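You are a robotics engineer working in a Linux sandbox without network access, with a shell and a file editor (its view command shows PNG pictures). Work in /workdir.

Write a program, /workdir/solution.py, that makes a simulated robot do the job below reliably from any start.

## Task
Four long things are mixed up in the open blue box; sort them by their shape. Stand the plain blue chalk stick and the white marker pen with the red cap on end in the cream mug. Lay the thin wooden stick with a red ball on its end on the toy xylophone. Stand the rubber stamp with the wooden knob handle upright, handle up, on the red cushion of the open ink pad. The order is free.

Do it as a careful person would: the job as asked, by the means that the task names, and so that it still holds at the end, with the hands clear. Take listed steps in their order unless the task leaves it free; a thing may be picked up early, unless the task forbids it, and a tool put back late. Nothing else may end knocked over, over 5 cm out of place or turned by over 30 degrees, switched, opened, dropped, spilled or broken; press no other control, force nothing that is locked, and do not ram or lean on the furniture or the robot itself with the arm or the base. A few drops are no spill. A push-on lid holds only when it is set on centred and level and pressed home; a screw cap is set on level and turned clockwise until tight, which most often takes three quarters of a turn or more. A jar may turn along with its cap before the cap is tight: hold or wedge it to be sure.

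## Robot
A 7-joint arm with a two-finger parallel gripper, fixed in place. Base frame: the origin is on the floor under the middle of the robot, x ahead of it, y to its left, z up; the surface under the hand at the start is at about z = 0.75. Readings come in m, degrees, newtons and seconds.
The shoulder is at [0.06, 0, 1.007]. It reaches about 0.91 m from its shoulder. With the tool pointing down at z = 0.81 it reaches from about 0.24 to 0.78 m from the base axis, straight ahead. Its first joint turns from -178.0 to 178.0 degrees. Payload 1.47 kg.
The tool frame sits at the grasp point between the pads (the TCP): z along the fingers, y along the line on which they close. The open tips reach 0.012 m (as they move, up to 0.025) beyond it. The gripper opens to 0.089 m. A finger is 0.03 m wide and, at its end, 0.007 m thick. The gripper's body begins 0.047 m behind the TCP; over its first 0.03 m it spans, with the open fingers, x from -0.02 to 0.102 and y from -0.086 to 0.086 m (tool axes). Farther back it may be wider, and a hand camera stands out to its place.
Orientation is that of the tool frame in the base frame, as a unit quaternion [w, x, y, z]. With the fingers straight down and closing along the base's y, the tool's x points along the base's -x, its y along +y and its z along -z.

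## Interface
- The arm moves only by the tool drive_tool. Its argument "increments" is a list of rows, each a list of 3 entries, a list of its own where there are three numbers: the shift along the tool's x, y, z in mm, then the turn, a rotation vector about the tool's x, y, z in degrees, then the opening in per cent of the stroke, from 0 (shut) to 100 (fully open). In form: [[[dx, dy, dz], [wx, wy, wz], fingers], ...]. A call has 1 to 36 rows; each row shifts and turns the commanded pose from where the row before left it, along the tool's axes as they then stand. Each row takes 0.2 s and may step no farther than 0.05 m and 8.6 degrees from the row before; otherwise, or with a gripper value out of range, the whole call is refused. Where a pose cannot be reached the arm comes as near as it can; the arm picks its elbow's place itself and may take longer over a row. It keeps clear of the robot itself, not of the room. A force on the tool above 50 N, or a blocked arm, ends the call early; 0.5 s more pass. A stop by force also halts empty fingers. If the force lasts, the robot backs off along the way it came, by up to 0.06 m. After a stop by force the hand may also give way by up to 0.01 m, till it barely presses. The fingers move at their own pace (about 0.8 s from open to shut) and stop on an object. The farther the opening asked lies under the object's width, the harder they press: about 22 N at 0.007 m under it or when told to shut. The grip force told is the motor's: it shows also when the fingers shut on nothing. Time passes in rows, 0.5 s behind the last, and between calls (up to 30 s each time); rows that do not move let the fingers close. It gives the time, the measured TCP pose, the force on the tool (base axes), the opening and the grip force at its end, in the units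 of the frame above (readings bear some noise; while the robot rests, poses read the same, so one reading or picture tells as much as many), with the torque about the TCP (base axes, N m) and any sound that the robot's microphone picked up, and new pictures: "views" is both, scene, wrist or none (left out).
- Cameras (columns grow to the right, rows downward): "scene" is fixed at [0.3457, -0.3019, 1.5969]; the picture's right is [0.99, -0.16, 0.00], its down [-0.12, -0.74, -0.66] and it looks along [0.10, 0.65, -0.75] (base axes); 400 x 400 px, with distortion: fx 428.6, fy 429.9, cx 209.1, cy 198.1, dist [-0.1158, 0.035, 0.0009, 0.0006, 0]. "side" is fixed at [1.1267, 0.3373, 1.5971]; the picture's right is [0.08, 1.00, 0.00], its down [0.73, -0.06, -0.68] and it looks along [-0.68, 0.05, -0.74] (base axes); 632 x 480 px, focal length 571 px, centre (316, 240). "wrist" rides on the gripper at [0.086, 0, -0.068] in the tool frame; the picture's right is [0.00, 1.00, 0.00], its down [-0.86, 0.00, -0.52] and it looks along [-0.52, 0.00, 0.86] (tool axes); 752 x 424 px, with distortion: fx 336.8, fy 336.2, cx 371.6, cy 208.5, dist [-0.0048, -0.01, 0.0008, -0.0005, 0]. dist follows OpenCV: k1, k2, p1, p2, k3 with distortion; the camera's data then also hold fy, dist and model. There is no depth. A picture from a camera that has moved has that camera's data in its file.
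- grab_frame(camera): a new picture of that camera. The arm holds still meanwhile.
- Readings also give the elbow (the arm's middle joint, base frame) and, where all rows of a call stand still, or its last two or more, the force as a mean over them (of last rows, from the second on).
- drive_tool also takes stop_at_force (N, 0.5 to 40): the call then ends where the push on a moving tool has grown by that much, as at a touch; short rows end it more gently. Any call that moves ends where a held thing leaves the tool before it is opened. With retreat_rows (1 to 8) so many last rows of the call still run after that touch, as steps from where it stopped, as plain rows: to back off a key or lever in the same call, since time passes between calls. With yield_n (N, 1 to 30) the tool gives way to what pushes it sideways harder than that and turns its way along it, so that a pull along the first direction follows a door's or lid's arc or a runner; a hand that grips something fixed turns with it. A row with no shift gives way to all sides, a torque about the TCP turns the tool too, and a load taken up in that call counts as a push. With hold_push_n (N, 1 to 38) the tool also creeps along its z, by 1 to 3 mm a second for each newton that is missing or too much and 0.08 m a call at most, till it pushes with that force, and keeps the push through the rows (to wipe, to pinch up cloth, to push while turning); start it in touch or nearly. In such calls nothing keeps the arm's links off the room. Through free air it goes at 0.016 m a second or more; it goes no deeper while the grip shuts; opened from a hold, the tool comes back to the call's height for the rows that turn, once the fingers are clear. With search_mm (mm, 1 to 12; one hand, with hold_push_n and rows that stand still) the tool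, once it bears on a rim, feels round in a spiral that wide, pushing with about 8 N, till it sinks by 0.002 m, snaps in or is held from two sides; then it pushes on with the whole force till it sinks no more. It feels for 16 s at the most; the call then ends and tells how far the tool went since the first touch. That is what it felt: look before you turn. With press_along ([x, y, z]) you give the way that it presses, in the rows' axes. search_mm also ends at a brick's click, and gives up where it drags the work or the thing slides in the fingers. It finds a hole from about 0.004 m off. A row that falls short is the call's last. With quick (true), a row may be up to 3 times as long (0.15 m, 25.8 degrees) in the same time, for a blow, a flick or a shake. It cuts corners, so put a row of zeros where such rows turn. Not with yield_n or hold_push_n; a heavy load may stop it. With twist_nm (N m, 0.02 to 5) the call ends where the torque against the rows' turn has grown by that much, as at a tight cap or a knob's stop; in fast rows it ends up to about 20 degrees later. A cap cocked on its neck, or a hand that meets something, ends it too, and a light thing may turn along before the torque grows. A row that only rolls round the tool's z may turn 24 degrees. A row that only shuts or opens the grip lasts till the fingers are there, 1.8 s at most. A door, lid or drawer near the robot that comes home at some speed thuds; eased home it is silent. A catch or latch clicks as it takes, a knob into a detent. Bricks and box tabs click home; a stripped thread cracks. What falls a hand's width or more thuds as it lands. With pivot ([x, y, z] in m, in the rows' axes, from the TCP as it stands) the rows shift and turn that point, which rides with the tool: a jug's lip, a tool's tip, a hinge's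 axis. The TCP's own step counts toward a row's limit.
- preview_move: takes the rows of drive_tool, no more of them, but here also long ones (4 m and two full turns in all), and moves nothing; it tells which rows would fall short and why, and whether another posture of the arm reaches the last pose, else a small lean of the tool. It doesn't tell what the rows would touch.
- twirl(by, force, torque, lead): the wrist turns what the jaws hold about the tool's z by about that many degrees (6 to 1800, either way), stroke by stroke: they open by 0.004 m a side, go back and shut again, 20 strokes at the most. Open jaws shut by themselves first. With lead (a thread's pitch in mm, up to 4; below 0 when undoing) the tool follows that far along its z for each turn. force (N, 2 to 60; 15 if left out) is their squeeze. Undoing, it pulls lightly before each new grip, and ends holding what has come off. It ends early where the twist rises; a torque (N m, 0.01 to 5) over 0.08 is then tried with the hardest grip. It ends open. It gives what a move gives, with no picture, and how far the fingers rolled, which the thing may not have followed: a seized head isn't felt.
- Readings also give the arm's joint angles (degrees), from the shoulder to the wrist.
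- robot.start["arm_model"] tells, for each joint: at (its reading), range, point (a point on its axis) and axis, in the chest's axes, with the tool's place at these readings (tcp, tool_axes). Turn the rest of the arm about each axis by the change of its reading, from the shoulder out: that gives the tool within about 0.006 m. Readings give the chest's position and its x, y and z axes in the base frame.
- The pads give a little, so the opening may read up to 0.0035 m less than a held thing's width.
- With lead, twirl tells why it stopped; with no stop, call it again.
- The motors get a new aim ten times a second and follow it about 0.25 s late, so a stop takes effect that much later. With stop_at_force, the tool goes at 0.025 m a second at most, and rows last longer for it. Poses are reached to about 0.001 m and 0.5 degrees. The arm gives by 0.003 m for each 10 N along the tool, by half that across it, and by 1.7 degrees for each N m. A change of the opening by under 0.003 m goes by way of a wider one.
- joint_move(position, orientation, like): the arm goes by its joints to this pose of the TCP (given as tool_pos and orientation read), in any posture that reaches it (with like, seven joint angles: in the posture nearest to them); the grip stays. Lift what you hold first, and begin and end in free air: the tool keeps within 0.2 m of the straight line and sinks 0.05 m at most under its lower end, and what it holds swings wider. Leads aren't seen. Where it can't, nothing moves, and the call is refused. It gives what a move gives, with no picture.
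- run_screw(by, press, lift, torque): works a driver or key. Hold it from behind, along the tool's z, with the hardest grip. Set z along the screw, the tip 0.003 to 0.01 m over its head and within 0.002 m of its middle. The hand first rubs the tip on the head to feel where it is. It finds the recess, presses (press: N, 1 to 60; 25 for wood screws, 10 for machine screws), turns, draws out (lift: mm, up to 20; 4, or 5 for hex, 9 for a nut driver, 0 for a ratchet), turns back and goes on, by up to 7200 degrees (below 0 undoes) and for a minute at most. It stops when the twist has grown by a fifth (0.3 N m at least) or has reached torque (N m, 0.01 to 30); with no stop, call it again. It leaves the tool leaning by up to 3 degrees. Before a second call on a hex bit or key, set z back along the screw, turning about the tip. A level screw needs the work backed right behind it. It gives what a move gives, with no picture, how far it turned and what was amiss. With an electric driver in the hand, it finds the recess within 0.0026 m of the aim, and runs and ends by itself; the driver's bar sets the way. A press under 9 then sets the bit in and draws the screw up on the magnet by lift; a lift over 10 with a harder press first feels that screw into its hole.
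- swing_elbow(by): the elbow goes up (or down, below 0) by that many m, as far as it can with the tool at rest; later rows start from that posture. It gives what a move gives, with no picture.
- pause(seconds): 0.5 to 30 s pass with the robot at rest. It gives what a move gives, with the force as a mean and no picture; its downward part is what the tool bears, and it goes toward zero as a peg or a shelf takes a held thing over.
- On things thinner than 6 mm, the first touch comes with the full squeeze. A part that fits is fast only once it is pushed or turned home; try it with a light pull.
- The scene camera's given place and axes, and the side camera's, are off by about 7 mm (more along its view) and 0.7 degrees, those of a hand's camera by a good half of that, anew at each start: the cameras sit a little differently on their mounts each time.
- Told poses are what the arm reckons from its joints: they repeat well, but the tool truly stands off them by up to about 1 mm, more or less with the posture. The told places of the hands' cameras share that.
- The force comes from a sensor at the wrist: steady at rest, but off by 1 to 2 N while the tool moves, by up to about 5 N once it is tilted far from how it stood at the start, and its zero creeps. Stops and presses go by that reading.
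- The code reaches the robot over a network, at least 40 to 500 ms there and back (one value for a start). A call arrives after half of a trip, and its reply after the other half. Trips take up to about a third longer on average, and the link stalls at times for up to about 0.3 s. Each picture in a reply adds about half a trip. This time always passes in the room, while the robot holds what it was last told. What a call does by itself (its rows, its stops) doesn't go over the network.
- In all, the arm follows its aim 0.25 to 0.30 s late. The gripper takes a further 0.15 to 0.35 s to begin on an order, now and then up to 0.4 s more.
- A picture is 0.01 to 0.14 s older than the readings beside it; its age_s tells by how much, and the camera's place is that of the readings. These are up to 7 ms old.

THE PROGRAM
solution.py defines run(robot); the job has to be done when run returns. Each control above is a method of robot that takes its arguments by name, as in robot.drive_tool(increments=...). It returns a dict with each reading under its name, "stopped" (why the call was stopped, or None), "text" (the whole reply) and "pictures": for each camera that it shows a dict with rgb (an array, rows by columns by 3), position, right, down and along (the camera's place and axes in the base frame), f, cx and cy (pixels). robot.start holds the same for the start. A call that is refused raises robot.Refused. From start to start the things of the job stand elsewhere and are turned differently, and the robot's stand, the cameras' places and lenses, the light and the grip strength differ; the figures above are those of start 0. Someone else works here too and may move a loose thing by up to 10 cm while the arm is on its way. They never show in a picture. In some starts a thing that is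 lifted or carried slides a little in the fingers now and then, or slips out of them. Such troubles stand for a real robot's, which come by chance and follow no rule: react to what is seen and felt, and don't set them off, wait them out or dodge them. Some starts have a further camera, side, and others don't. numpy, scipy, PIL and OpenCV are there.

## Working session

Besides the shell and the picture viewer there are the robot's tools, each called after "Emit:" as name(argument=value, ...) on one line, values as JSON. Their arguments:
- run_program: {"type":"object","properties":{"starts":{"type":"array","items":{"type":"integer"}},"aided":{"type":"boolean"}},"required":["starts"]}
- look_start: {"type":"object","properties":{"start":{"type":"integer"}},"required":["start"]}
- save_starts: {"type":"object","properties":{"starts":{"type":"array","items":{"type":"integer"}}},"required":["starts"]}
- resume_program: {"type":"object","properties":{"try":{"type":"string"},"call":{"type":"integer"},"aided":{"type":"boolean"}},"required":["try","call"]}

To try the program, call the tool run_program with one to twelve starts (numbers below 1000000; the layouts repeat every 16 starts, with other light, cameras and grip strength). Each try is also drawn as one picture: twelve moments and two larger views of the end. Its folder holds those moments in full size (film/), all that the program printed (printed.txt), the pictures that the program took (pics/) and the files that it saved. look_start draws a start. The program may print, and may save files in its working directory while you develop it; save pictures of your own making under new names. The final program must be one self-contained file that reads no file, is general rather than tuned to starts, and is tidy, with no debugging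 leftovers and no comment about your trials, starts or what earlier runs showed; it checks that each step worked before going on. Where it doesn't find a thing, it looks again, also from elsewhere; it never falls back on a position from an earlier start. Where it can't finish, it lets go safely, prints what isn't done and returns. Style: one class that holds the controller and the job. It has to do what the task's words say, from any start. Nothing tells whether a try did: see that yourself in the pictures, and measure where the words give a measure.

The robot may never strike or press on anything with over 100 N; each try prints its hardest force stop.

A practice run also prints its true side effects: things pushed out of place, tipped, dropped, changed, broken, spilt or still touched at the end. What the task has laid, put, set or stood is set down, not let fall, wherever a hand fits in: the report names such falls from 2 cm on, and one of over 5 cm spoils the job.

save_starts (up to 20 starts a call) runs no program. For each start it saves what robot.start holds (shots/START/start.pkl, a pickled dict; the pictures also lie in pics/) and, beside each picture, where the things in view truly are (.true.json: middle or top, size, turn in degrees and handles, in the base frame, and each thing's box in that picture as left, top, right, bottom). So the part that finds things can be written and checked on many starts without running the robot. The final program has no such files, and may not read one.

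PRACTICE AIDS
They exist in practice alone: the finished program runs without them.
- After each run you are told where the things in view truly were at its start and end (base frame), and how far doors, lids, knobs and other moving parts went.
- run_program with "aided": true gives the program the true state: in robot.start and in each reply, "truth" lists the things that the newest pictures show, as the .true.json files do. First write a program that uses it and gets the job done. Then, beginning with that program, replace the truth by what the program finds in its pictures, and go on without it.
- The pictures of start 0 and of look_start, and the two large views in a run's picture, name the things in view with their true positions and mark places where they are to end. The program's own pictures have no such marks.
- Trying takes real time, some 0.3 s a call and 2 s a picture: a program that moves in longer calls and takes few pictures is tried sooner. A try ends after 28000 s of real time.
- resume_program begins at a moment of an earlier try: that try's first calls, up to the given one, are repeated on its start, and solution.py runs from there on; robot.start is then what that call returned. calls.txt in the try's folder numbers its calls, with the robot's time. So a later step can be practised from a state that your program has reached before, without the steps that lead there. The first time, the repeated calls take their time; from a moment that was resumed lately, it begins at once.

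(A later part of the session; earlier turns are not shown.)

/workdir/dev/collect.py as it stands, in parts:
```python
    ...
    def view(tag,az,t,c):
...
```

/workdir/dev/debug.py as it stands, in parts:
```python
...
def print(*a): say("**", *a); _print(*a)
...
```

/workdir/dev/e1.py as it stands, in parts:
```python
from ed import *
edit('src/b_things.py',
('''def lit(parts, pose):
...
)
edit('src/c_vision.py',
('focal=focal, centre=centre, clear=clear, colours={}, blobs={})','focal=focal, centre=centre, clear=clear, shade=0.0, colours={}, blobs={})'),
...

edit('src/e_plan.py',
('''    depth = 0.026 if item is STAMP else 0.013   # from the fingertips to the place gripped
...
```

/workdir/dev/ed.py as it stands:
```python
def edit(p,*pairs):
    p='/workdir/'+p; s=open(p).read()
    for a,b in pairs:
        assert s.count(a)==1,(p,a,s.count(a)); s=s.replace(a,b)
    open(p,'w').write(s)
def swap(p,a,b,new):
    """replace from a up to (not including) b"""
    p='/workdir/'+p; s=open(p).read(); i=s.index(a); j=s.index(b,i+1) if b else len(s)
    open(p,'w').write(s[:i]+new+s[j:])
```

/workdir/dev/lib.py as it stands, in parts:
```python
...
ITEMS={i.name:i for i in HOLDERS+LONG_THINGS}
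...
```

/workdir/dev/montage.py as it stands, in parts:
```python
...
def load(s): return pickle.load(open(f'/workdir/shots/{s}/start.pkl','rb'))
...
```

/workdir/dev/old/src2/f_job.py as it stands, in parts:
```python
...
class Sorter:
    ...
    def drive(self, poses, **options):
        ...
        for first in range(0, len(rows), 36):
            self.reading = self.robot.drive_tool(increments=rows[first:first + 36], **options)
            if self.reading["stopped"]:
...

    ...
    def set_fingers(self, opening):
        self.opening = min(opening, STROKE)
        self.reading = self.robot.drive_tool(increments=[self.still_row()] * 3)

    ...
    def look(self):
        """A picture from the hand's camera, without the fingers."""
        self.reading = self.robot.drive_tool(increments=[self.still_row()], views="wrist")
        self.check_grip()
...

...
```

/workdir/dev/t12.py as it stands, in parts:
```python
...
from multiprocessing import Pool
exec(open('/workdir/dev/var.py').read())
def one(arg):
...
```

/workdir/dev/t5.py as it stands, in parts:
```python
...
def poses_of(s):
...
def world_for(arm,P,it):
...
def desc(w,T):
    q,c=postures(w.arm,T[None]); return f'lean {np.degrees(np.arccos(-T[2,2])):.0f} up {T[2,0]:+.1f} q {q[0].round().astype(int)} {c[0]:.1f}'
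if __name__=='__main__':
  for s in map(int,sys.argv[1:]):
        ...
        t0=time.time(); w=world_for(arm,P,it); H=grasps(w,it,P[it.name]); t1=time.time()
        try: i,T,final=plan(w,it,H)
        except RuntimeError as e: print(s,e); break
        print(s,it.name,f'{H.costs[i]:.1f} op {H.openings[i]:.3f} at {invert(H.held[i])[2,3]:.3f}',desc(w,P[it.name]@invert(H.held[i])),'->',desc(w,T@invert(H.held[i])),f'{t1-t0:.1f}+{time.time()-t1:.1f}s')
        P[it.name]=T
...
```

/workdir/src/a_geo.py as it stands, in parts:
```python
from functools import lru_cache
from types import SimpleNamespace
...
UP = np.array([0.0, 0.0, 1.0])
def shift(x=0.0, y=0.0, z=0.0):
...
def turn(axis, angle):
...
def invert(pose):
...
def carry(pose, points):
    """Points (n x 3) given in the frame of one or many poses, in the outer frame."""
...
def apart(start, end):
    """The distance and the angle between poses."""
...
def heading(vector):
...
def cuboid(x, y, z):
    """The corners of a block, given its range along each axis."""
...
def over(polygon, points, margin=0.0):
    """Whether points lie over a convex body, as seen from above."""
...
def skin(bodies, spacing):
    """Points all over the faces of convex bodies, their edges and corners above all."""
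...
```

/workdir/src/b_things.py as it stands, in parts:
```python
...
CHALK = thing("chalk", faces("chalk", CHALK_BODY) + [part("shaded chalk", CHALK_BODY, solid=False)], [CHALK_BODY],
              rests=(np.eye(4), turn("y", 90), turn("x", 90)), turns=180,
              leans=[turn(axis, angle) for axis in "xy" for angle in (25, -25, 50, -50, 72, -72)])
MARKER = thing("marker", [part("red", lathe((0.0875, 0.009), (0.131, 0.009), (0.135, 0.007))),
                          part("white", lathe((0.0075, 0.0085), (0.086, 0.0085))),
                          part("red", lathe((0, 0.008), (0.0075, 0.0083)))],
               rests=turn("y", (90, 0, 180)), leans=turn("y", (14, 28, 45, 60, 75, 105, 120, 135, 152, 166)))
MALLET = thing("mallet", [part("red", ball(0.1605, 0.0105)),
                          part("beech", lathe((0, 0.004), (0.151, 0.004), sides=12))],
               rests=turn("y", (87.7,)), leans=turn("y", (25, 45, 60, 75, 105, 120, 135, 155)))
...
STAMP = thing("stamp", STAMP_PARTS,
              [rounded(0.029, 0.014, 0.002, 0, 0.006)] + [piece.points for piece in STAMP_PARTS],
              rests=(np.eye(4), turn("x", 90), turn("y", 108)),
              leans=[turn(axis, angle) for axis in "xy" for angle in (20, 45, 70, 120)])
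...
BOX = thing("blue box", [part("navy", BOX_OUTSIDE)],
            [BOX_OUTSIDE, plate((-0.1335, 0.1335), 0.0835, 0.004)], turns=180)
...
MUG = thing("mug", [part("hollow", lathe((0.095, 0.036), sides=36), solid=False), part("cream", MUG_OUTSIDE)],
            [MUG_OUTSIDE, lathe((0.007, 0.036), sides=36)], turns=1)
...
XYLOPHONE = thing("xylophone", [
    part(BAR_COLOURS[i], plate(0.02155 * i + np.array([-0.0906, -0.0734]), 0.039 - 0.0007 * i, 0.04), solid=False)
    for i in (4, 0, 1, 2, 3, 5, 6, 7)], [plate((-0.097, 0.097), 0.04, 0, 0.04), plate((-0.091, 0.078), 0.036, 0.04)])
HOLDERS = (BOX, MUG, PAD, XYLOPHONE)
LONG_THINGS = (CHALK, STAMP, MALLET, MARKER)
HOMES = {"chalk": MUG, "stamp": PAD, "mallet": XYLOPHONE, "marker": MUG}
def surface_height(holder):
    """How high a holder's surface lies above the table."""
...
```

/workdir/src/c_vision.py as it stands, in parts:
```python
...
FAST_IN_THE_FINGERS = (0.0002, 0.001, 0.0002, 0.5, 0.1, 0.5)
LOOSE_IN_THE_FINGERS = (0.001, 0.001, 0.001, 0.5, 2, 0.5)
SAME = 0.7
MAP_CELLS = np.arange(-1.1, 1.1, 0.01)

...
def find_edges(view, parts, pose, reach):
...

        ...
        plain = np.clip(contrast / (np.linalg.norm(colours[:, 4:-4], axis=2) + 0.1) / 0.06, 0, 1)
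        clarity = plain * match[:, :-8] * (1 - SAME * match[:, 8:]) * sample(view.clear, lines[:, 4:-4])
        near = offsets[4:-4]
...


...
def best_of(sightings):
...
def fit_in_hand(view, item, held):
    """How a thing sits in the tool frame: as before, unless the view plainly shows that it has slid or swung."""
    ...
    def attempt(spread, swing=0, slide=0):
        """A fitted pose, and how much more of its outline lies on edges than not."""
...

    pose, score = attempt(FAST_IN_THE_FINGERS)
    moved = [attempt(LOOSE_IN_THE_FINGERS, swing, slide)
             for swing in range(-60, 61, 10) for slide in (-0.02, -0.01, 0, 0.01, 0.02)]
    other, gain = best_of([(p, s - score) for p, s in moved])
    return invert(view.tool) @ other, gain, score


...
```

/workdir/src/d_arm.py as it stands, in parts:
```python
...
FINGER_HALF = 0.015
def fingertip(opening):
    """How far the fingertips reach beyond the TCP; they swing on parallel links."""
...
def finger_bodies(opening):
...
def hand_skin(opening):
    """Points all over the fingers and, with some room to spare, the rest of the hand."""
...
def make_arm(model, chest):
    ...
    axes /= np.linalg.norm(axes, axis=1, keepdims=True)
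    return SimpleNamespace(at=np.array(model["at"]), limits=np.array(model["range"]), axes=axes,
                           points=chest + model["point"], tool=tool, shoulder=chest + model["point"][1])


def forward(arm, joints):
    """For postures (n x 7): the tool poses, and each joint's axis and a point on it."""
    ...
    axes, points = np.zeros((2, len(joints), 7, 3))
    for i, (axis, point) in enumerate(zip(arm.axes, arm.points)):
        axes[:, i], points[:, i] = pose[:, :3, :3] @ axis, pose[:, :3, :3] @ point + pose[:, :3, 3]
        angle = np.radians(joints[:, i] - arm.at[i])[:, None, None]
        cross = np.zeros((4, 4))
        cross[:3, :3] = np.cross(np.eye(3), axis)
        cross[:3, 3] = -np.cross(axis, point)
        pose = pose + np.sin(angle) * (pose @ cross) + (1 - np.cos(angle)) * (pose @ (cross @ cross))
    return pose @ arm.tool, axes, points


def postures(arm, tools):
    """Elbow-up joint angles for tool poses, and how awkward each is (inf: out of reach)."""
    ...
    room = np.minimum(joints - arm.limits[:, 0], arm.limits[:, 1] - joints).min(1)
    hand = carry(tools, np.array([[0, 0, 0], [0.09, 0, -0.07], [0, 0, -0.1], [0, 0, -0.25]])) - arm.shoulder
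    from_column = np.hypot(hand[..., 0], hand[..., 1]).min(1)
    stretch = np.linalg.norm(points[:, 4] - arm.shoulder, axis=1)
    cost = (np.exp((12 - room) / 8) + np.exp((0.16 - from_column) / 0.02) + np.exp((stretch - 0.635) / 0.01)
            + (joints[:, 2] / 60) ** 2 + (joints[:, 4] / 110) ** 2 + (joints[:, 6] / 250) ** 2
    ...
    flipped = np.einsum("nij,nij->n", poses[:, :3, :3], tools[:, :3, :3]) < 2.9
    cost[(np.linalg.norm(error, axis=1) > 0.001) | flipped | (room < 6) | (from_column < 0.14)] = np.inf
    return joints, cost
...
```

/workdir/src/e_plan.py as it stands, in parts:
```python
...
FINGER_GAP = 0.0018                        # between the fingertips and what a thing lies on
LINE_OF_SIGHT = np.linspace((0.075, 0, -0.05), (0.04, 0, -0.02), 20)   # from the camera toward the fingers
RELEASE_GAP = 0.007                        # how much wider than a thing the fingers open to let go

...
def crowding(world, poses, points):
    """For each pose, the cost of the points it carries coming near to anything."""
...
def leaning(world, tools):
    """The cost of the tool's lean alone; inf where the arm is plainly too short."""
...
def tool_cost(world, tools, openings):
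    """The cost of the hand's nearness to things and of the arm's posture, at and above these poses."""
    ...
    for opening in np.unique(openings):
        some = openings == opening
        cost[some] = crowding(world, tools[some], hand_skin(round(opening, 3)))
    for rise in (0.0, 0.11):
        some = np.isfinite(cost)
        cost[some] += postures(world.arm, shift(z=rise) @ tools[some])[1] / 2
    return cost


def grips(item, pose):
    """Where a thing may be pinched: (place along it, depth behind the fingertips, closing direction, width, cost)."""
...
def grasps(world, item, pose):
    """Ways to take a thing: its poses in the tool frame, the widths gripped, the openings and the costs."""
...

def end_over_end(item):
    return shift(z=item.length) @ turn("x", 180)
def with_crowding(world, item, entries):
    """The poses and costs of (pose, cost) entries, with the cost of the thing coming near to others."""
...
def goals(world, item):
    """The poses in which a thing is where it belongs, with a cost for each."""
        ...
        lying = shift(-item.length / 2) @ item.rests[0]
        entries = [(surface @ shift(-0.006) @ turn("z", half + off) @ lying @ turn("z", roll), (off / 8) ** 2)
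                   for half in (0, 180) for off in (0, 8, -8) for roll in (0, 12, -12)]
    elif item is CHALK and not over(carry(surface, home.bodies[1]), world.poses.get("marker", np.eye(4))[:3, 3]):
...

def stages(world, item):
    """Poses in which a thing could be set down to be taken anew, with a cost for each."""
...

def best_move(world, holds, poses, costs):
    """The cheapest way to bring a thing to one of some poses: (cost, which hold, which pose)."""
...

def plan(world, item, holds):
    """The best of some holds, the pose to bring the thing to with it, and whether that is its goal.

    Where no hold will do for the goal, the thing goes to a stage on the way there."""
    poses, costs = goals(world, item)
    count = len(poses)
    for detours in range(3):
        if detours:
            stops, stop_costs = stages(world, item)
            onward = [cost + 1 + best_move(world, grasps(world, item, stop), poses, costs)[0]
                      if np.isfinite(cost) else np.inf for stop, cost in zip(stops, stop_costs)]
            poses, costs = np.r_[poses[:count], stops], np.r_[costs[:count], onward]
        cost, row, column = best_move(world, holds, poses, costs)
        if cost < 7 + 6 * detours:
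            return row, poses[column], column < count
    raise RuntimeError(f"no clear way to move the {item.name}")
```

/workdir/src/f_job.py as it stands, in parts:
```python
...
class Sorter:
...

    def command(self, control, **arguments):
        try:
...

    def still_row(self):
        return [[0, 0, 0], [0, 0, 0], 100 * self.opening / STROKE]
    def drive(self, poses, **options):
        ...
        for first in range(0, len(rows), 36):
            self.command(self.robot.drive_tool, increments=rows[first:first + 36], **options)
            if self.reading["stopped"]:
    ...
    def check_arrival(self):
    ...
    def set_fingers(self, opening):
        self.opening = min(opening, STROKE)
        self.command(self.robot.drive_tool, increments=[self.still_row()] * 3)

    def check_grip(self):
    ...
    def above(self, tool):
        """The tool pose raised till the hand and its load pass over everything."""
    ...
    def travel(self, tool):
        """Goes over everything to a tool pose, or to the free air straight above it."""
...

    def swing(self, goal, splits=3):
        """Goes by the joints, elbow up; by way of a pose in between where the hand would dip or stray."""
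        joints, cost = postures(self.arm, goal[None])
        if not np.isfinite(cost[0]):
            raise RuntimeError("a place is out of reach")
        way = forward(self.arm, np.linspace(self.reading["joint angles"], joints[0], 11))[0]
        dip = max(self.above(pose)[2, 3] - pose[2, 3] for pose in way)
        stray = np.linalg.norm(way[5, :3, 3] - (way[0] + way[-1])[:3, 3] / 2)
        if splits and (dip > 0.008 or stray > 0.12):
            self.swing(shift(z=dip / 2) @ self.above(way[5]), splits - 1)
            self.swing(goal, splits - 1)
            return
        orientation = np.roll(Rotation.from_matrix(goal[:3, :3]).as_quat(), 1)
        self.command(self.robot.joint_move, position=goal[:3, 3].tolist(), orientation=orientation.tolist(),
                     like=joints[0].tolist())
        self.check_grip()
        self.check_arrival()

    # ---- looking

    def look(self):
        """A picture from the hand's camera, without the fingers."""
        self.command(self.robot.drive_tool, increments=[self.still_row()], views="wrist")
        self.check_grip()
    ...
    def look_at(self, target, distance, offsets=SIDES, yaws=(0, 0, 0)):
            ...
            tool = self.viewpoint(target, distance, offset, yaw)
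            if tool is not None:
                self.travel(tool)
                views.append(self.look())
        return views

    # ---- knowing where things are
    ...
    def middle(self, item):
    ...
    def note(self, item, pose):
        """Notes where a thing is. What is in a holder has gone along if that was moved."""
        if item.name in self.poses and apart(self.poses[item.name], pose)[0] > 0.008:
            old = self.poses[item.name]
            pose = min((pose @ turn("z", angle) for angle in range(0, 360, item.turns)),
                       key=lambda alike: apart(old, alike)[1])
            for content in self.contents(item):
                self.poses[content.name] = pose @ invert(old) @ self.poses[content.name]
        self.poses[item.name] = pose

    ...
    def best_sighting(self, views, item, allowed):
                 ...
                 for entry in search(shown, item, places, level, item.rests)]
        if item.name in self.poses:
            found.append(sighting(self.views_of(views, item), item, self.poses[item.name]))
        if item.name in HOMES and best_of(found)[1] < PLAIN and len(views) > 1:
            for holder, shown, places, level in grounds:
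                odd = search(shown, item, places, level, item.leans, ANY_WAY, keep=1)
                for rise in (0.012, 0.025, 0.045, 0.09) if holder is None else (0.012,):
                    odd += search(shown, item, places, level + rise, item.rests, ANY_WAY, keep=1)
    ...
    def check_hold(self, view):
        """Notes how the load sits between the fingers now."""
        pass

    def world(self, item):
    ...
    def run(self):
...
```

View /workdir/runs/012_start7/film/03_75s.png

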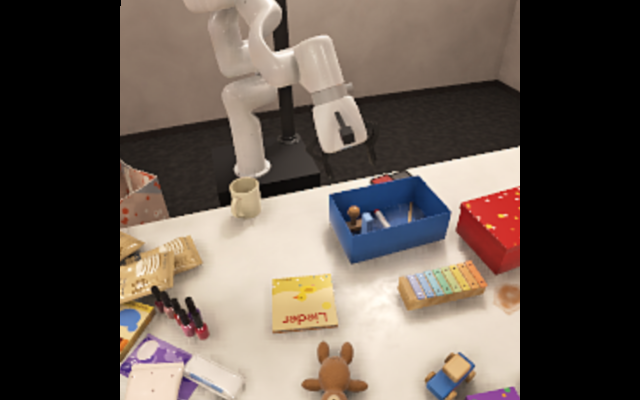

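```bash
cd /workdir; cp -r src dev/old/src3; cat > /tmp/e.py <<'E'
import sys; sys.path.insert(0,'/workdir/dev')
from ed import *
edit('src/c_vision.py',("SAME = 0.7\n",""),("(1 - SAME * match[:, 8:])","(1 - 0.7 * match[:, 8:])"),
("""    other, gain = best_of([(p, s - score) for p, s in moved])
    return invert(view.tool) @ other, gain, score
""","""    other, other_score = best_of(moved)
    return invert(view.tool) @ other if other_score > max(score, 0) + 20 else held
"""),("    pose, score = attempt(FAST_IN_THE_FINGERS)\n","    score = attempt(FAST_IN_THE_FINGERS)[1]\n"))
edit('src/d_arm.py',('''def postures(arm, tools):''','''def from_column(arm, tools):
    """How near the hand comes to the axis of the robot's column."""
    hand = carry(tools, np.array([[0, 0.04, -0.03], [0, -0.04, -0.03], [0.08, 0, -0.07], [0, 0, -0.25]]))
    return np.linalg.norm((hand - arm.shoulder)[..., :2], axis=-1).min(-1)


def postures(arm, tools):'''),
("""    hand = carry(tools, np.array([[0, 0, 0], [0.09, 0, -0.07], [0, 0, -0.1], [0, 0, -0.25]])) - arm.shoulder
    from_column = np.hypot(hand[..., 0], hand[..., 1]).min(1)
""","""    near = from_column(arm, tools)
"""),("np.exp((0.16 - from_column) / 0.02)","np.exp((0.18 - near) / 0.025)"),("(from_column < 0.14)","(near < 0.14)"))
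swap('src/f_job.py','    def command(self','    def still_row','')
edit('src/f_job.py',
("self.command(self.robot.drive_tool, increments=rows[first:first + 36], **options)","self.reading = self.robot.drive_tool(increments=rows[first:first + 36], **options)"),
("self.command(self.robot.drive_tool, increments=[self.still_row()] * 3)","self.reading = self.robot.drive_tool(increments=[self.still_row()] * 3)"),
('self.command(self.robot.drive_tool, increments=[self.still_row()], views="wrist")','self.reading = self.robot.drive_tool(increments=[self.still_row()], views="wrist")'),
("""            if tool is not None:
                self.travel(tool)
                views.append(self.look())
""","""            if tool is not None:
                with suppress(self.robot.Refused):
                    self.travel(tool)
                    views.append(self.look())
"""),
("""        if item.name in self.poses and apart(self.poses[item.name], pose)[0] > 0.008:
            old = self.poses[item.name]
            pose = min((pose @ turn("z", angle) for angle in range(0, 360, item.turns)),
                       key=lambda alike: apart(old, alike)[1])
            for content in self.contents(item):
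                self.poses[content.name] = pose @ invert(old) @ self.poses[content.name]
""","""        if item.name in self.poses:
            old, alike = self.poses[item.name], pose @ turn("z", np.arange(0, 360, item.turns))
            pose = alike[apart(old, alike)[1].argmin()]
            for content in self.contents(item) if apart(old, pose)[0] > 0.008 else ():
                self.poses[content.name] = pose @ invert(old) @ self.poses[content.name]
"""),
('''        """Notes how the load sits between the fingers now."""
        pass
''','''        """Notes how a load for the narrow mug sits in the fingers now. For the others, touch will do."""
        if HOMES[self.load.name] is MUG:
            self.held = fit_in_hand(view, self.load, self.held)
'''))
edit('src/a_geo.py',("from functools","from contextlib import suppress\nfrom functools"))
swap('src/f_job.py','    def swing(','    # ---- looking','''    def swing(self, goal, splits=3):
        """Goes by the joints, elbow up; by way of a roomier pose where the hand would dip, stray or come too near."""
        joints, cost = postures(self.arm, goal[None])
        if not np.isfinite(cost[0]):
            raise RuntimeError("a place is out of reach")
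        way = forward(self.arm, np.linspace(self.reading["joint angles"], joints[0], 11))[0]
        dip = max(self.above(pose)[2, 3] - pose[2, 3] for pose in way)
        stray = np.linalg.norm(way[5, :3, 3] - (way[0] + way[-1])[:3, 3] / 2)
        near = from_column(self.arm, way)
        if splits and (dip > 0.008 or stray > 0.12 or near.min() < min(near[0], near[-1], 0.17) - 0.01):
            outward = turn("z", heading(way[5, :3, 3] - self.arm.shoulder))[:3, 0]
            self.swing(shift(*(max(0, 0.2 - near[5]) * outward + dip / 2 * UP)) @ self.above(way[5]), splits - 1)
            self.swing(goal, splits - 1)
            return
        orientation = np.roll(Rotation.from_matrix(goal[:3, :3]).as_quat(), 1)
        self.reading = self.robot.joint_move(position=goal[:3, 3].tolist(), orientation=orientation.tolist(),
                                             like=joints[0].tolist())
        self.check_grip()
        self.check_arrival()

''')
E
python3 /tmp/e.py; cat > dev/t16.py <<'E'
# planner coverage for things that lie anywhere in the box
from t5 import *
from multiprocessing import Pool
def scenario(k,name,rest):
    rng=np.random.default_rng(k); arm,P=poses_of(k%16); it=ITEMS[name]
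    for o in LONG_THINGS:
        if o is it or (ALONE and not(it is MARKER and o is CHALK)) or (not ALONE and LONG_THINGS.index(o) if False else False): pass
    order=[o.name for o in LONG_THINGS]
    for o in LONG_THINGS:
        if o is not it and (ALONE or order.index(o.name)<order.index(name)):
            w=world_for(arm,P,o); G,c=goals(w,o); P[o.name]=G[c.argmin()]
            if o is MARKER and it is CHALK: P[o.name]=P[BOX.name]@shift(0,2,0)if False else P[o.name]
    if it is CHALK and ALONE: P['marker']=P['mallet']@shift(0,0,.015)
    w=world_for(arm,P,it); r=it.rests[rest]; pts=skin(it.bodies,.004)
    while 1:
        x,y,a=rng.uniform(-.13,.13),rng.uniform(-.08,.08),rng.uniform(0,360)
        T=shift(x,y,.004)@turn('z',a)@shift(*-carry(r,it.middle[None])[0,:2])@r
        if (np.abs(carry(T,it.points)[:,:2])<[.1335,.0835]).all():
            Q=carry(P[BOX.name]@T,pts)
            if not any(over(carry(P[o.name],b),Q).any() for o in LONG_THINGS if o is not it for b in o.bodies): break
    P[name]=P[BOX.name]@T; return arm,P,(x,y,a)
def one(arg):
    k,name,rest=arg; arm,P,g=scenario(k,name,rest); it=ITEMS[name]; t0=time.time(); w=world_for(arm,P,it)
    for n in range(1,5):
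        H=grasps(w,it,P[name])
        if not len(H.costs): return name,rest,'nograsp',g,time.time()-t0
        try: r=plan(w,it,H)
        except RuntimeError: r=None
        if r is None: return name,rest,'noplan',g,time.time()-t0
        P[name]=r[1]
        if r[2]: return name,rest,str(n),g,time.time()-t0
    return name,rest,'loop',g,time.time()-t0
import os,collections
ALONE=int(os.environ.get('ALONE',1))
if __name__=='__main__':
    N=int(sys.argv[1]); cases=[(c.split(':')[0],int(c.split(':')[1])) for c in sys.argv[2:]]
    R=Pool(2).map(one,[(k,n,r) for n,r in cases for k in range(N)],1); pickle.dump(R,open('/tmp/R16.pkl','wb'))
    for n,r in cases:
        g=[x for x in R if x[:2]==(n,r)]; print(n,r,dict(sorted(collections.Counter(x[2] for x in g).items())),f"t {np.mean([x[4] for x in g]):.1f} max {max(x[4] for x in g):.1f}")
E
cd dev; time OMP_NUM_THREADS=1 python3 t16.py 32 chalk:0 chalk:1 chalk:2 stamp:0 stamp:1 stamp:2 mallet:0 marker:0 2>&1 | tail
```

```text
chalk 0 {'1': 25, 'nograsp': 7} t 0.7 max 4.7
chalk 1 {'2': 6, 'nograsp': 17, 'noplan': 9} t 4.0 max 14.9
chalk 2 {'2': 1, 'nograsp': 15, 'noplan': 16} t 5.2 max 14.0
stamp 0 {'1': 30, '2': 1, 'nograsp': 1} t 0.9 max 4.6
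stamp 1 {'1': 2, '2': 1, 'nograsp': 16, 'noplan': 13} t 2.8 max 6.8
stamp 2 {'nograsp': 20, 'noplan': 12} t 2.2 max 6.2
mallet 0 {'1': 27, 'nograsp': 5} t 0.3 max 0.3
marker 0 {'1': 7, '2': 17, 'nograsp': 5, 'noplan': 3} t 2.8 max 5.8
real	5m53.775s
user	11m8.902s
sys	0m23.917s
```

```bash
cd /workdir; for r in runs/0{07,08,09,10,11,12}_*; do [ -f $r/log.txt ] && grep -E -A8 "slipped" $r/log.txt | grep -E "slipped|find (chalk|stamp|mallet|marker)" | head -5 | cut -c1-130 | sed "s|^|${r:5} |"; done; grep -h TRUTH runs/01*/log.txt | cut -c1-100 | head -30
```

```text
011_start4 ** marker: the marker has slipped out
011_start4   find marker v[115, 116] True 0.4s 0.81/1.00 [0.496 0.259 0.763] up 0.00 err [-1.2 -0.3 -0. ] tilt 18
012_start8 ** mallet: the mallet has slipped out
012_start8   find mallet v[51, 52] True 0.2s 0.90/1.00 [0.654 0.323 0.797] up 0.04 err [-0.7 -0.1  3. ] tilt 105
012_start8   find marker v[53, 54] True 0.4s 0.86/1.00 [0.452 0.301 0.763] up 0.00 err [ 1.7  1.4 -0. ] tilt 0
012_start8   find chalk v[55, 56] True 0.1s 0.83/0.98 [0.243 0.074 0.805] up 1.00 err [ 1.5 -0.9 -0. ] tilt 0
  TRUTH marker pen moved [ 11. -28.   0.] between v97 and v98
  TRUTH marker pen moved [-5.  9.  0.] between v114 and v115
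  TRUTH marker pen moved [ -1. -32.  -1.] between v48 and v49
  TRUTH marker pen moved [  5. -80.  -1.] between v48 and v49
```

```bash
cd /workdir; cat > /tmp/e.py <<'E'
import sys; sys.path.insert(0,'/workdir/dev')
from ed import *
swap('src/e_plan.py','def grips(','def end_over_end','''def grips(item, upright):
    """Where a thing may be pinched: place along it, depth behind the fingertips, direction about it, width, cost."""
    if item is CHALK:
        return [(place, 0.013, angle, width, extra + 2.0 * (abs(place - 0.048) / 0.037) ** 2)
                for place in (0.011, 0.02, 0.027, 0.048, 0.069, 0.076, 0.085)
                for angle, width, extra in ((0, 0.02, 0.0), (90, 0.031, 0.3))]
    if item is STAMP:
        by_knob = [(0.062, depth, angle, 0.032, cost) for angle in range(0, 180, 15)
                   for depth, cost in ((0.026, 0.0), (0.019, 0.3), (0.013, 0.8))]
        return by_knob if upright else by_knob + [(0.013, 0.015, 0, 0.062, 1.0), (0.013, 0.015, 90, 0.032, 1.0)]
    if item is MARKER:
        return [(place, 0.013, 90, 0.018, 20 * abs(place - 0.07))
                for place in (0.017, 0.027, 0.045, 0.07, 0.095, 0.108, 0.118)]
    return [(place, 0.013, 90, 0.008, 30 * abs(place - 0.108)) for place in (0.03, 0.06, 0.085, 0.108, 0.13)]


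def pinches(point, closing, depth, width, floor):
    """Tool poses that pinch at a point with the fingertips above a floor, with their openings and costs."""
    z = (closing[2] * closing - UP) / np.sqrt(1 - closing[2] ** 2)
    grip = shift(*point)
    grip[:3, :3] = np.c_[np.cross(closing, z), closing, z]
    tools = grip @ turn("y", np.arange(-56, 57, 8.0)) @ shift(z=depth - fingertip(width))
    pads = carry(tools, cuboid((-FINGER_HALF, FINGER_HALF), (0,), (fingertip(width),)))
    for spare, cost in ((0.024, 0.0), (0.012, 0.8)):
        tips = carry(tools, np.concatenate(finger_bodies(width + spare) + finger_bodies(width)))
        rise = np.maximum(0, floor - tips[..., 2].min(1))
        for tool, bite in zip(shift(z=rise) @ tools, point[2] - rise - pads[..., 2].min(1)):
            if bite > 0.002:
                yield tool, width + spare, cost + np.exp(1 - bite / 0.002)


def grasps(world, item, pose):
    """Ways to take a thing: tool poses, the thing's poses in the tool frame, widths, openings and costs."""
    floor = carry(pose, item.points)[:, 2].min() + FINGER_GAP
    upright = abs(pose[2, 2]) > 0.8
    entries = []
    for roll in (0,) if upright or item is STAMP else (0, 12, -12):   # it rolls flush with slanted fingers
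        rolled = pose @ turn("z", roll)
        for place, depth, angle, width, cost in grips(item, upright):
            closing = (rolled @ turn("z", angle))[:3, 0]
            entries += [(tool, invert(tool) @ rolled, width, opening, cost + extra + abs(closing[2]) / 0.2)
                        for side in (1, -1) if abs(closing[2]) < 0.6 for tool, opening, extra
                        in pinches(pose[:3, 3] + place * pose[:3, 2], side * closing, depth, width, floor)]
    tools, held, widths, openings, costs = (np.array(column) for column in zip(*entries))
    costs += np.where(carry(held, item.points)[..., 2].min(1) > -0.04, leaning(world, tools), np.inf)
    some = np.isfinite(costs)
    costs[some] += (tool_cost(world, tools[some], openings[some])
                    + np.minimum(0.7, crowding(world, tools[some], LINE_OF_SIGHT)))
    some = np.isfinite(costs)
    return SimpleNamespace(tools=tools[some], held=held[some], widths=widths[some], openings=openings[some],
                           costs=costs[some])


''')
edit('src/e_plan.py',('''lying @ turn("z", roll), (off / 8) ** 2)
                   for half in (0, 180) for off in (0, 8, -8) for roll in (0, 12, -12)]''','''lying, (off / 8) ** 2)
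                   for half in (0, 180) for off in (0, 8, -8)]'''))
swap('src/e_plan.py','def stages(','def best_move','''def stages(world, item, places):
    """Poses at places (along the box, turn) in which a thing could be set down to be taken anew, with their costs."""
    floor = world.poses[BOX.name] @ shift(z=surface_height(BOX))
    rests = item.rests[:1] if item is MARKER else item.rests
    return with_crowding(world, item, [
        (floor @ shift(x) @ turn("z", angle) @ shift(*-carry(rest, item.middle[None])[0, :2]) @ rest, 1.0)
        for x, angle in places for rest in rests])


''')
swap('src/e_plan.py','def plan(',None,'''def plan(world, item, holds):
    """The best of some holds, the pose to bring the thing to with it, and whether that is its goal; or None.

    Where no hold will do for the goal, the thing goes to a stage on the way there."""
    poses, costs = goals(world, item)
    count = len(poses)
    for detours, places in enumerate(STAGES if len(holds.costs) else ()):
        if places:
            stops, stop_costs = stages(world, item, places)
            onward = [cost + best_move(world, grasps(world, item, stop), poses, costs)[0]
                      if np.isfinite(cost) else np.inf for stop, cost in zip(stops, stop_costs)]
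            poses, costs = np.r_[poses, stops], np.r_[costs, onward]
        cost, row, column = best_move(world, holds, poses, costs)
        if cost < 7 + 6 * detours:
            return row, poses[column], column < count
    return None
''')
edit('src/e_plan.py',("RELEASE_GAP = 0.007 ","""STAGES = ([], [(x, angle) for x in (0.05, -0.05) for angle in (0, 180)],
          [(0, angle) for angle in range(0, 360, 45)])
RELEASE_GAP = 0.007 """))
edit('src/b_things.py',('rests=(np.eye(4), turn("y", 90), turn("x", 90))','rests=(np.eye(4), turn("y", 90), turn("y", 90) @ turn("z", 90))'),
('rests=(np.eye(4), turn("x", 90), turn("y", 108))','rests=(np.eye(4), turn("y", 90) @ turn("z", 90), turn("y", 108))'))
edit('dev/t5.py',("""        try: i,T,final=plan(w,it,H)
        except RuntimeError as e: print(s,e); break
""","""        try: i,T,final=plan(w,it,H)
        except TypeError as e: print(s,it.name,'NO PLAN'); break
"""),("desc(w,P[it.name]@invert(H.held[i]))","desc(w,H.tools[i])"))
E
python3 /tmp/e.py; cd dev; time OMP_NUM_THREADS=1 python3 t16.py 16 chalk:1 chalk:2 stamp:1 stamp:2 marker:0 2>&1 | tail
```

```text
chalk 1 {'2': 5, '3': 5, 'nograsp': 6} t 28.8 max 76.8
chalk 2 {'2': 4, 'nograsp': 6, 'noplan': 6} t 29.4 max 63.3
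stamp 1 {'1': 3, '2': 1, '3': 1, 'nograsp': 10, 'noplan': 1} t 3.7 max 24.7
stamp 2 {'2': 4, '3': 2, 'nograsp': 10} t 4.6 max 24.0
marker 0 {'1': 4, '2': 9, 'nograsp': 3} t 3.0 max 5.2
real	9m34.163s
user	18m1.394s
sys	0m45.952s
```

```bash
cd /workdir/dev; cat > /tmp/p.py <<'E'
import sys; sys.path.insert(0,'/workdir/dev')
import t16,cProfile,pstats,pickle
R=pickle.load(open('/tmp/R16.pkl','rb'))
print([(i%16,r[2],round(r[4])) for i,r in enumerate(R) if r[0]=='chalk'])
k=next(i for i,r in enumerate(R) if r[2]=='2')
cProfile.run('print(t16.one((k,"chalk",1)))','/tmp/prof'); pstats.Stats('/tmp/prof').sort_stats('cumtime').print_stats(16)
print(len(t16.hand_skin(0.04)))
E
OMP_NUM_THREADS=1 python3 /tmp/p.py | cut -c1-330 | grep -v '^$'
```

```text
[(0, 'nograsp', 1), (1, '2', 19), (2, '3', 65), (3, '2', 21), (4, 'nograsp', 0), (5, 'nograsp', 0), (6, '2', 14), (7, '3', 73), (8, '2', 23), (9, 'nograsp', 0), (10, '3', 72), (11, '3', 71), (12, 'nograsp', 0), (13, '3', 77), (14, 'nograsp', 1), (15, '2', 25), (0, 'nograsp', 0), (1, 'noplan', 50), (2, 'noplan', 50), (3, '2', 56)
('chalk', 1, '2', (-0.05709372292362962, -0.002369444090938394, 353.06539192844593), 23.314417839050293)
Wed Dec 23 13:35:44 2026    /tmp/prof
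         12022877 function calls (12022875 primitive calls) in 23.836 seconds
   Ordered by: cumulative time
   List reduced from 258 to 16 due to restriction <16>
   ncalls  tottime  percall  cumtime  percall filename:lineno(function)
        1    0.000    0.000   23.836   23.836 {built-in method builtins.exec}
        1    0.001    0.001   23.836   23.836 <string>:1(<module>)
        1    0.001    0.001   23.836   23.836 /workdir/dev/t16.py:22(one)
      156    0.028    0.000   22.640    0.145 /workdir/src/e_plan.py:60(tool_cost)
        2    0.006    0.003   22.541   11.270 /workdir/src/e_plan.py:185(plan)
       15    0.018    0.001   17.814    1.188 /workdir/src/e_plan.py:169(best_move)
      235    7.425    0.032   16.129    0.069 /workdir/src/e_plan.py:41(crowding)
      312    0.258    0.001    6.352    0.020 /workdir/src/d_arm.py:76(postures)
      471    4.045    0.009    5.604    0.012 /workdir/src/e_plan.py:36(look_up)
       14    0.036    0.003    5.311    0.379 /workdir/src/e_plan.py:103(grasps)
     7800    1.211    0.000    5.105    0.001 /workdir/src/d_arm.py:56(forward)
      547    1.870    0.003    1.870    0.003 {built-in method numpy._core._multiarray_umath.c_einsum}
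3207
```

```bash
cd /workdir; cat > /tmp/e.py <<'E'
import sys; sys.path.insert(0,'/workdir/dev')
from ed import *
edit('src/e_plan.py',('''        some = openings == opening
        cost[some] = crowding(world, tools[some], hand_skin(round(opening, 3)))
''','''        for stride in (15, 1):   # a few of the hand's points already rule out most poses
            some = (openings == opening) & np.isfinite(cost)
            cost[some] = crowding(world, tools[some], hand_skin(round(opening, 3))[::stride])
'''),('''        some = np.isfinite(cost)
        cost[some] += postures(world.arm, shift(z=rise) @ tools[some])[1] / 2
''','''        some = np.isfinite(cost)
        if some.any():
            cost[some] += postures(world.arm, shift(z=rise) @ tools[some])[1] / 2
'''))
edit('src/d_arm.py',('''    return SimpleNamespace(at=np.array(model["at"]), limits=np.array(model["range"]), axes=axes,
                           points=chest + model["point"], tool=tool, shoulder=chest + model["point"][1])
''','''    points = chest + model["point"]
    spins = np.zeros((7, 4, 4))   # how space moves as each joint turns
    spins[:, :3, :3], spins[:, :3, 3] = np.cross(np.eye(3), axes[:, None]), np.cross(points, axes)
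    return SimpleNamespace(at=np.array(model["at"]), limits=np.array(model["range"]), axes=axes,
                           points=points, spins=spins, tool=tool, shoulder=points[1])
'''),('''    for i, (axis, point) in enumerate(zip(arm.axes, arm.points)):''','''    for i, (axis, point, spin) in enumerate(zip(arm.axes, arm.points, arm.spins)):'''),
('''        cross = np.zeros((4, 4))
        cross[:3, :3] = np.cross(np.eye(3), axis)
        cross[:3, 3] = -np.cross(axis, point)
        pose = pose + np.sin(angle) * (pose @ cross) + (1 - np.cos(angle)) * (pose @ (cross @ cross))
''','''        pose = pose @ (np.eye(4) + np.sin(angle) * spin + (1 - np.cos(angle)) * (spin @ spin))
'''))
E
python3 /tmp/e.py; cd dev; OMP_NUM_THREADS=1 python3 /tmp/p.py | cut -c1-130 | grep -v '^$' | sed -n '2p;10,18p'; OMP_NUM_THREADS=1 python3 t5.py 0 1 2 3 4 5 6 7 8 9 10 11 12 13 14 15 | grep -E "marker|NO|mallet" | cut -c1-150
```

```text
('chalk', 1, '2', (-0.05709372292362962, -0.002369444090938394, 353.06539192844593), 4.925103187561035)
        1    0.001    0.001    5.439    5.439 /workdir/dev/t16.py:22(one)
        2    0.006    0.003    4.459    2.229 /workdir/src/e_plan.py:187(plan)
      156    0.014    0.000    4.260    0.027 /workdir/src/e_plan.py:60(tool_cost)
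      450    1.335    0.003    3.123    0.007 /workdir/src/e_plan.py:41(crowding)
       14    0.036    0.003    2.800    0.200 /workdir/src/e_plan.py:105(grasps)
       15    0.015    0.001    1.949    0.130 /workdir/src/e_plan.py:171(best_move)
      901    0.831    0.001    1.161    0.001 /workdir/src/e_plan.py:36(look_up)
       74    0.114    0.002    0.993    0.013 /workdir/src/d_arm.py:76(postures)
        1    0.001    0.001    0.513    0.513 /workdir/dev/t16.py:4(scenario)
0 mallet 2.6 op 0.032 at 0.106 lean 20 up +0.3 q [ 52  28  -5 116 -29  24 106] 0.3 -> lean 16 up +0.3 q [ 27  38  -2  92 -14  39  51] 0.1 0.1+0.1s
0 marker 0.4 op 0.042 at 0.067 lean 16 up +0.3 q [ 47  21  -3 126 -26  23  67] 0.2 -> lean 16 up +0.3 q [ 32  18   3 131  30  25 -82] 0.3 0.3+1.0s
0 marker 1.9 op 0.042 at 0.124 lean 32 up +0.5 q [ 53  44  -3  85 -18  78 149] 0.6 -> lean 58 up -0.8 q [ 73  12   0 127 -27  93 -21] 0.1 0.2+0.1s
1 mallet 3.0 op 0.032 at 0.112 lean 20 up +0.3 q [  29   33    4  104   26   42 -138] 0.4 -> lean 16 up +0.3 q [ 29  53  -2  67 -10  48  40] 0.1 0.1+0
1 marker 0.4 op 0.042 at 0.067 lean 16 up +0.3 q [ 39  22  -3 126 -23  21  57] 0.2 -> lean 16 up +0.3 q [ 23  20   3 126  28  29 -88] 0.2 0.2+0.9s
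1 marker 1.8 op 0.042 at 0.124 lean 32 up +0.5 q [ 46  43  -3  86 -21  75 144] 0.5 -> lean 58 up -0.8 q [ 71  20  -2 116 -30  95 -24] 0.1 0.2+0.1s
2 mallet 2.8 op 0.032 at 0.106 lean 20 up +0.3 q [ 42  18  -4 132 -37  16 105] 0.8 -> lean 16 up +0.3 q [19 39 -1 90 -6 35 19] 0.0 0.1+0.1s
2 marker 0.8 op 0.042 at 0.043 lean 8 up +0.1 q [ 36  11  -1 140 -12  22  46] 0.1 -> lean 8 up +0.1 q [ 22  10   1 140  16  27 -82] 0.2 0.2+1.1s
2 marker 1.9 op 0.042 at 0.124 lean 32 up +0.5 q [ 46  31  -3 107 -23  67 147] 0.5 -> lean 58 up -0.8 q [-44  22   2 114  38  90  32] 0.1 0.2+0.1s
3 mallet 2.4 op 0.020 at 0.089 lean 16 up +0.3 q [ -16   37    2   96   16   56 -127] 0.3 -> lean 16 up +0.3 q [-30  45   3  79  15  47 -62] 0.1 0.1+0
3 marker 0.4 op 0.042 at 0.067 lean 16 up +0.3 q [-12  21  -3 128 -22  18  51] 0.2 -> lean 16 up +0.3 q [-27  21   3 126  28  31 -93] 0.2 0.2+1.0s
3 marker 1.8 op 0.042 at 0.124 lean 32 up +0.5 q [ -3  40  -3  92 -23  71 142] 0.4 -> lean 58 up -0.8 q [-55  10   0 131  29  92  22] 0.1 0.2+0.1s
4 mallet 2.6 op 0.032 at 0.106 lean 20 up +0.3 q [ 44  28  -5 117 -27  21  97] 0.3 -> lean 16 up +0.3 q [ 17  41   3  84  17  47 -71] 0.1 0.1+0.1s
4 marker 0.4 op 0.042 at 0.067 lean 16 up +0.3 q [ 39  22  -3 126 -23  21  57] 0.2 -> lean 16 up +0.3 q [ 23  20   3 126  28  29 -88] 0.2 0.2+1.0s
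4 marker 1.8 op 0.042 at 0.124 lean 32 up +0.5 q [ 46  43  -3  86 -21  75 144] 0.5 -> lean 58 up -0.8 q [-48   9   0 132  34  89  25] 0.1 0.2+0.1s
5 mallet 2.8 op 0.032 at 0.106 lean 20 up +0.3 q [ 42  18  -4 132 -37  16 105] 0.8 -> lean 16 up +0.3 q [18 44 -1 82 -7 39 25] 0.0 0.1+0.1s
5 marker 0.8 op 0.042 at 0.043 lean 8 up +0.1 q [ 36  11  -1 140 -12  22  46] 0.1 -> lean 8 up +0.1 q [ 22  10   1 140  16  27 -82] 0.2 0.2+1.1s
5 marker 1.9 op 0.042 at 0.124 lean 32 up +0.5 q [ 46  31  -3 107 -23  67 147] 0.5 -> lean 58 up -0.8 q [-47  14   1 125  36  90  27] 0.1 0.2+0.1s
6 mallet 4.2 op 0.032 at 0.112 lean 20 up +0.3 q [-44  39   1  90   8  69 163] 1.4 -> lean 16 up +0.3 q [-23  56  -3  60 -14  58  70] 0.3 0.1+0.1s
6 marker 0.3 op 0.042 at 0.067 lean 16 up +0.3 q [-51  27   4 118  23  27 -68] 0.1 -> lean 16 up +0.3 q [-36  22  -3 125 -27  25  74] 0.2 0.2+1.0s
6 marker 1.9 op 0.042 at 0.124 lean 32 up +0.5 q [ -56   53    3   69   16   85 -149] 0.6 -> lean 58 up -0.8 q [-89  57   8  59  51  81  65] 0.5 0.2+0
7 mallet 3.0 op 0.032 at 0.112 lean 20 up +0.3 q [  29   33    4  104   26   42 -138] 0.4 -> lean 16 up +0.3 q [ 20  59   2  53  13  59 -61] 0.5 0.1+0
7 marker 0.4 op 0.042 at 0.067 lean 16 up +0.3 q [ 39  22  -3 126 -23  21  57] 0.2 -> lean 16 up +0.3 q [ 23  20   3 126  28  29 -88] 0.2 0.2+1.1s
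7 marker 1.8 op 0.042 at 0.124 lean 32 up +0.5 q [ 46  43  -3  86 -21  75 144] 0.5 -> lean 58 up -0.8 q [-38  12   0 127  19  97  15] 0.1 0.2+0.1s
8 mallet 2.7 op 0.032 at 0.106 lean 20 up +0.3 q [ 47  23  -5 125 -33  20 106] 0.5 -> lean 16 up +0.3 q [ 24  42   3  83  17  49 -74] 0.1 0.1+0.1s
8 marker 0.7 op 0.042 at 0.043 lean 8 up +0.1 q [ 41  16  -1 133 -12  25  51] 0.1 -> lean 8 up +0.1 q [ 28  13   1 136  15  28 -75] 0.1 0.3+1.2s
8 marker 1.9 op 0.042 at 0.124 lean 32 up +0.5 q [ 50  37  -3  97 -21  72 148] 0.5 -> lean 58 up -0.8 q [ 56   5   0 137 -16  95 -12] 0.4 0.2+0.1s
9 mallet 3.0 op 0.032 at 0.112 lean 20 up +0.3 q [  29   33    4  104   26   42 -138] 0.4 -> lean 16 up +0.3 q [ 27  49  -2  72 -13  48  54] 0.1 0.1+0
9 marker 0.4 op 0.042 at 0.067 lean 16 up +0.3 q [ 39  22  -3 126 -23  21  57] 0.2 -> lean 16 up +0.3 q [ 44  39  -2  92 -12  61 140] 0.4 0.2+1.1s
9 marker 1.8 op 0.042 at 0.124 lean 32 up +0.5 q [  22   23    6  124   58   31 -114] 0.6 -> lean 58 up -0.8 q [ 45   6   1 137 -47  81 -32] 0.2 0.2+0
10 mallet 2.7 op 0.032 at 0.106 lean 20 up +0.3 q [ 47  23  -5 125 -33  20 106] 0.5 -> lean 16 up +0.3 q [ 19  44   1  83   6  39 -22] 0.0 0.1+0.1s
10 marker 0.4 op 0.042 at 0.067 lean 16 up +0.3 q [ 41  17  -3 134 -29  19  65] 0.3 -> lean 16 up +0.3 q [ 28  14   2 136  32  26 -89] 0.3 0.2+1.0s
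10 marker 1.9 op 0.042 at 0.124 lean 32 up +0.5 q [ 50  37  -3  97 -21  72 148] 0.5 -> lean 58 up -0.8 q [ 56   6   1 136 -28  92 -20] 0.2 0.2+0.1s
11 mallet NO PLAN
11 marker 0.4 op 0.042 at 0.067 lean 16 up +0.3 q [ 39  22  -3 126 -23  21  57] 0.2 -> lean 16 up +0.3 q [ 23  21   3 126  28  29 -88] 0.2 0.2+0.6s
11 marker 1.8 op 0.042 at 0.124 lean 32 up +0.5 q [ 46  43  -3  86 -21  75 144] 0.5 -> lean 58 up -0.8 q [-53   8   0 134  30  91  22] 0.2 0.2+0.1s
12 mallet 2.7 op 0.032 at 0.106 lean 20 up +0.3 q [ 47  23  -5 125 -33  20 106] 0.5 -> lean 16 up +0.3 q [24 49 -2 73 -8 44 31] 0.0 0.1+0.1s
12 marker 0.7 op 0.042 at 0.043 lean 8 up +0.1 q [ 41  16  -1 133 -12  25  51] 0.1 -> lean 8 up +0.1 q [ 28  13   1 136  15  28 -75] 0.1 0.2+1.0s
12 marker 1.9 op 0.042 at 0.124 lean 32 up +0.5 q [ 50  37  -3  97 -21  72 148] 0.5 -> lean 58 up -0.8 q [ 52   9   0 132 -31  91 -23] 0.1 0.2+0.1s
13 mallet 2.8 op 0.032 at 0.106 lean 20 up +0.3 q [ 42  18  -4 132 -37  16 105] 0.8 -> lean 16 up +0.3 q [ 23  51   2  69  10  46 -38] 0.1 0.1+0.1s
13 marker 0.5 op 0.042 at 0.067 lean 16 up +0.3 q [ 35  13  -2 140 -31  16  62] 0.5 -> lean 16 up +0.3 q [ 23  11   1 139  34  27 -96] 0.3 0.2+1.0s
13 marker 1.9 op 0.042 at 0.124 lean 32 up +0.5 q [ 46  31  -3 107 -23  67 147] 0.5 -> lean 58 up -0.8 q [-33  15   1 124  24  96  18] 0.1 0.2+0.1s
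14 mallet 2.6 op 0.032 at 0.106 lean 20 up +0.3 q [ 52  28  -5 116 -29  24 106] 0.3 -> lean 16 up +0.3 q [ 24  52   2  67  11  49 -44] 0.1 0.1+0.1s
14 marker 0.4 op 0.042 at 0.067 lean 16 up +0.3 q [ 47  21  -3 126 -26  23  67] 0.2 -> lean 16 up +0.3 q [ 32  18   3 131  30  25 -82] 0.3 0.2+1.0s
14 marker 1.9 op 0.042 at 0.124 lean 32 up +0.5 q [ 53  44  -3  85 -18  78 149] 0.6 -> lean 58 up -0.8 q [ 54   2   2 143 -51  78 -33] 0.3 0.2+0.1s
15 mallet 3.0 op 0.032 at 0.112 lean 20 up +0.3 q [  32   27    4  115   30   38 -138] 0.4 -> lean 16 up +0.3 q [ 36  50  -2  71 -13  49  52] 0.1 0.1+
15 marker 0.7 op 0.042 at 0.043 lean 8 up +0.1 q [ 41  16  -1 133 -12  25  51] 0.1 -> lean 8 up +0.1 q [ 28  13   1 136  15  28 -75] 0.1 0.2+1.0s
15 marker 1.9 op 0.042 at 0.124 lean 32 up +0.5 q [ 50  37  -3  97 -21  72 148] 0.5 -> lean 58 up -0.8 q [ 36   3   1 139 -20  93 -14] 0.5 0.2+0.1s
```

```bash
cd /workdir/dev; cat > t14.py <<'E'
from t5 import *
arm,P=poses_of(11)
for it in (CHALK,STAMP):
    w=world_for(arm,P,it); H=grasps(w,it,P[it.name]); P[it.name]=plan(w,it,H)[1]
it=MALLET; w=world_for(arm,P,it)
print(invert(P[BOX.name])@P[it.name]); print(P[BOX.name][:3,3],P[XYLOPHONE.name][:3,3],P[XYLOPHONE.name][:3,0])
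H=grasps(w,it,P[it.name]); print(len(H.costs),np.sort(H.costs)[:8])
G,c=goals(w,it); print(c); print(best_move(w,H,G,c))
for s in range(16):
    arm,P=poses_of(s); print(s,np.round([np.hypot(*P[h.name][:2,3]) for h in HOLDERS],2), carry(invert(P[BOX.name])@P['mallet'],np.array([[0,0,0],[0,0,.16]]))[:,:2].ravel().round(3))
E
OMP_NUM_THREADS=1 python3 t14.py
```

```text
[[ 0.0213 -0.848   0.5295 -0.1173]
 [ 0.034   0.5299  0.8474 -0.0724]
 [-0.9992  0.      0.0401  0.0081]
 [ 0.      0.      0.      1.    ]]
[0.5  0.3  0.75] [0.735 0.276 0.75 ] [ 0.3256 -0.9455  0.    ]
16 [2.6059 2.9828 2.9873 3.0353 3.0721 3.1639 3.2942 3.5003]
[0. 1. 1. 0. 1. 1.]
(inf, None, None)
0 [0.57 0.33 0.81 0.7 ] [-0.117 -0.072 -0.033  0.063]
1 [0.58 0.38 0.79 0.81] [-0.117 -0.072 -0.033  0.063]
2 [0.51 0.45 0.64 0.71] [-0.117 -0.072 -0.033  0.063]
3 [0.58 0.33 0.89 0.74] [-0.117 -0.072 -0.032  0.064]
4 [0.58 0.36 0.76 0.71] [-0.117 -0.072 -0.033  0.063]
5 [0.51 0.4  0.76 0.73] [-0.117 -0.072 -0.033  0.063]
6 [0.6  0.7  0.4  0.79] [-0.117 -0.072 -0.033  0.063]
7 [0.58 0.3  0.51 0.81] [-0.117 -0.072 -0.033  0.063]
8 [0.54 0.25 0.72 0.72] [-0.117 -0.072 -0.033  0.063]
9 [0.58 0.41 0.75 0.79] [-0.117 -0.072 -0.033  0.063]
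10 [0.54 0.3  0.83 0.73] [-0.117 -0.072 -0.033  0.063]
11 [0.58 0.33 0.78 0.79] [-0.117 -0.072 -0.033  0.063]
12 [0.54 0.34 0.6  0.77] [-0.117 -0.072 -0.033  0.063]
13 [0.51 0.33 0.65 0.76] [-0.117 -0.072 -0.033  0.063]
14 [0.57 0.4  0.87 0.77] [-0.117 -0.072 -0.033  0.063]
15 [0.54 0.25 0.74 0.79] [-0.117 -0.072 -0.033  0.063]
```

Emit:
look_start(start=11)

```text
clock: 0.0
tool_pos: [0.4089, 0.276, 1.048]
orientation: [0.001, 0.0, 1.0, 0.001]
ft_force: [0.0, 0.0, 0.0]
moment: [0.0, 0.0, 0.0]
gripper_width: 0.0888
gripper_force: 0.0
joint angles: [38.6, -6.8, -0.2, 111.1, 0.0, 75.6, -141.7]
elbow: [0.074, 0.0112, 1.304]
chest position: [-0.0, -0.0001, 1.0072]
chest axes: [[1.0, -0.0002, 0.0], [0.0002, 1.0, 0.0], [0.0, 0.0, 1.0]]
pictures: runs/013_start11/pics/000_scene.png, runs/013_start11/pics/000_wrist.png, runs/013_start11/pics/000_side.png
```

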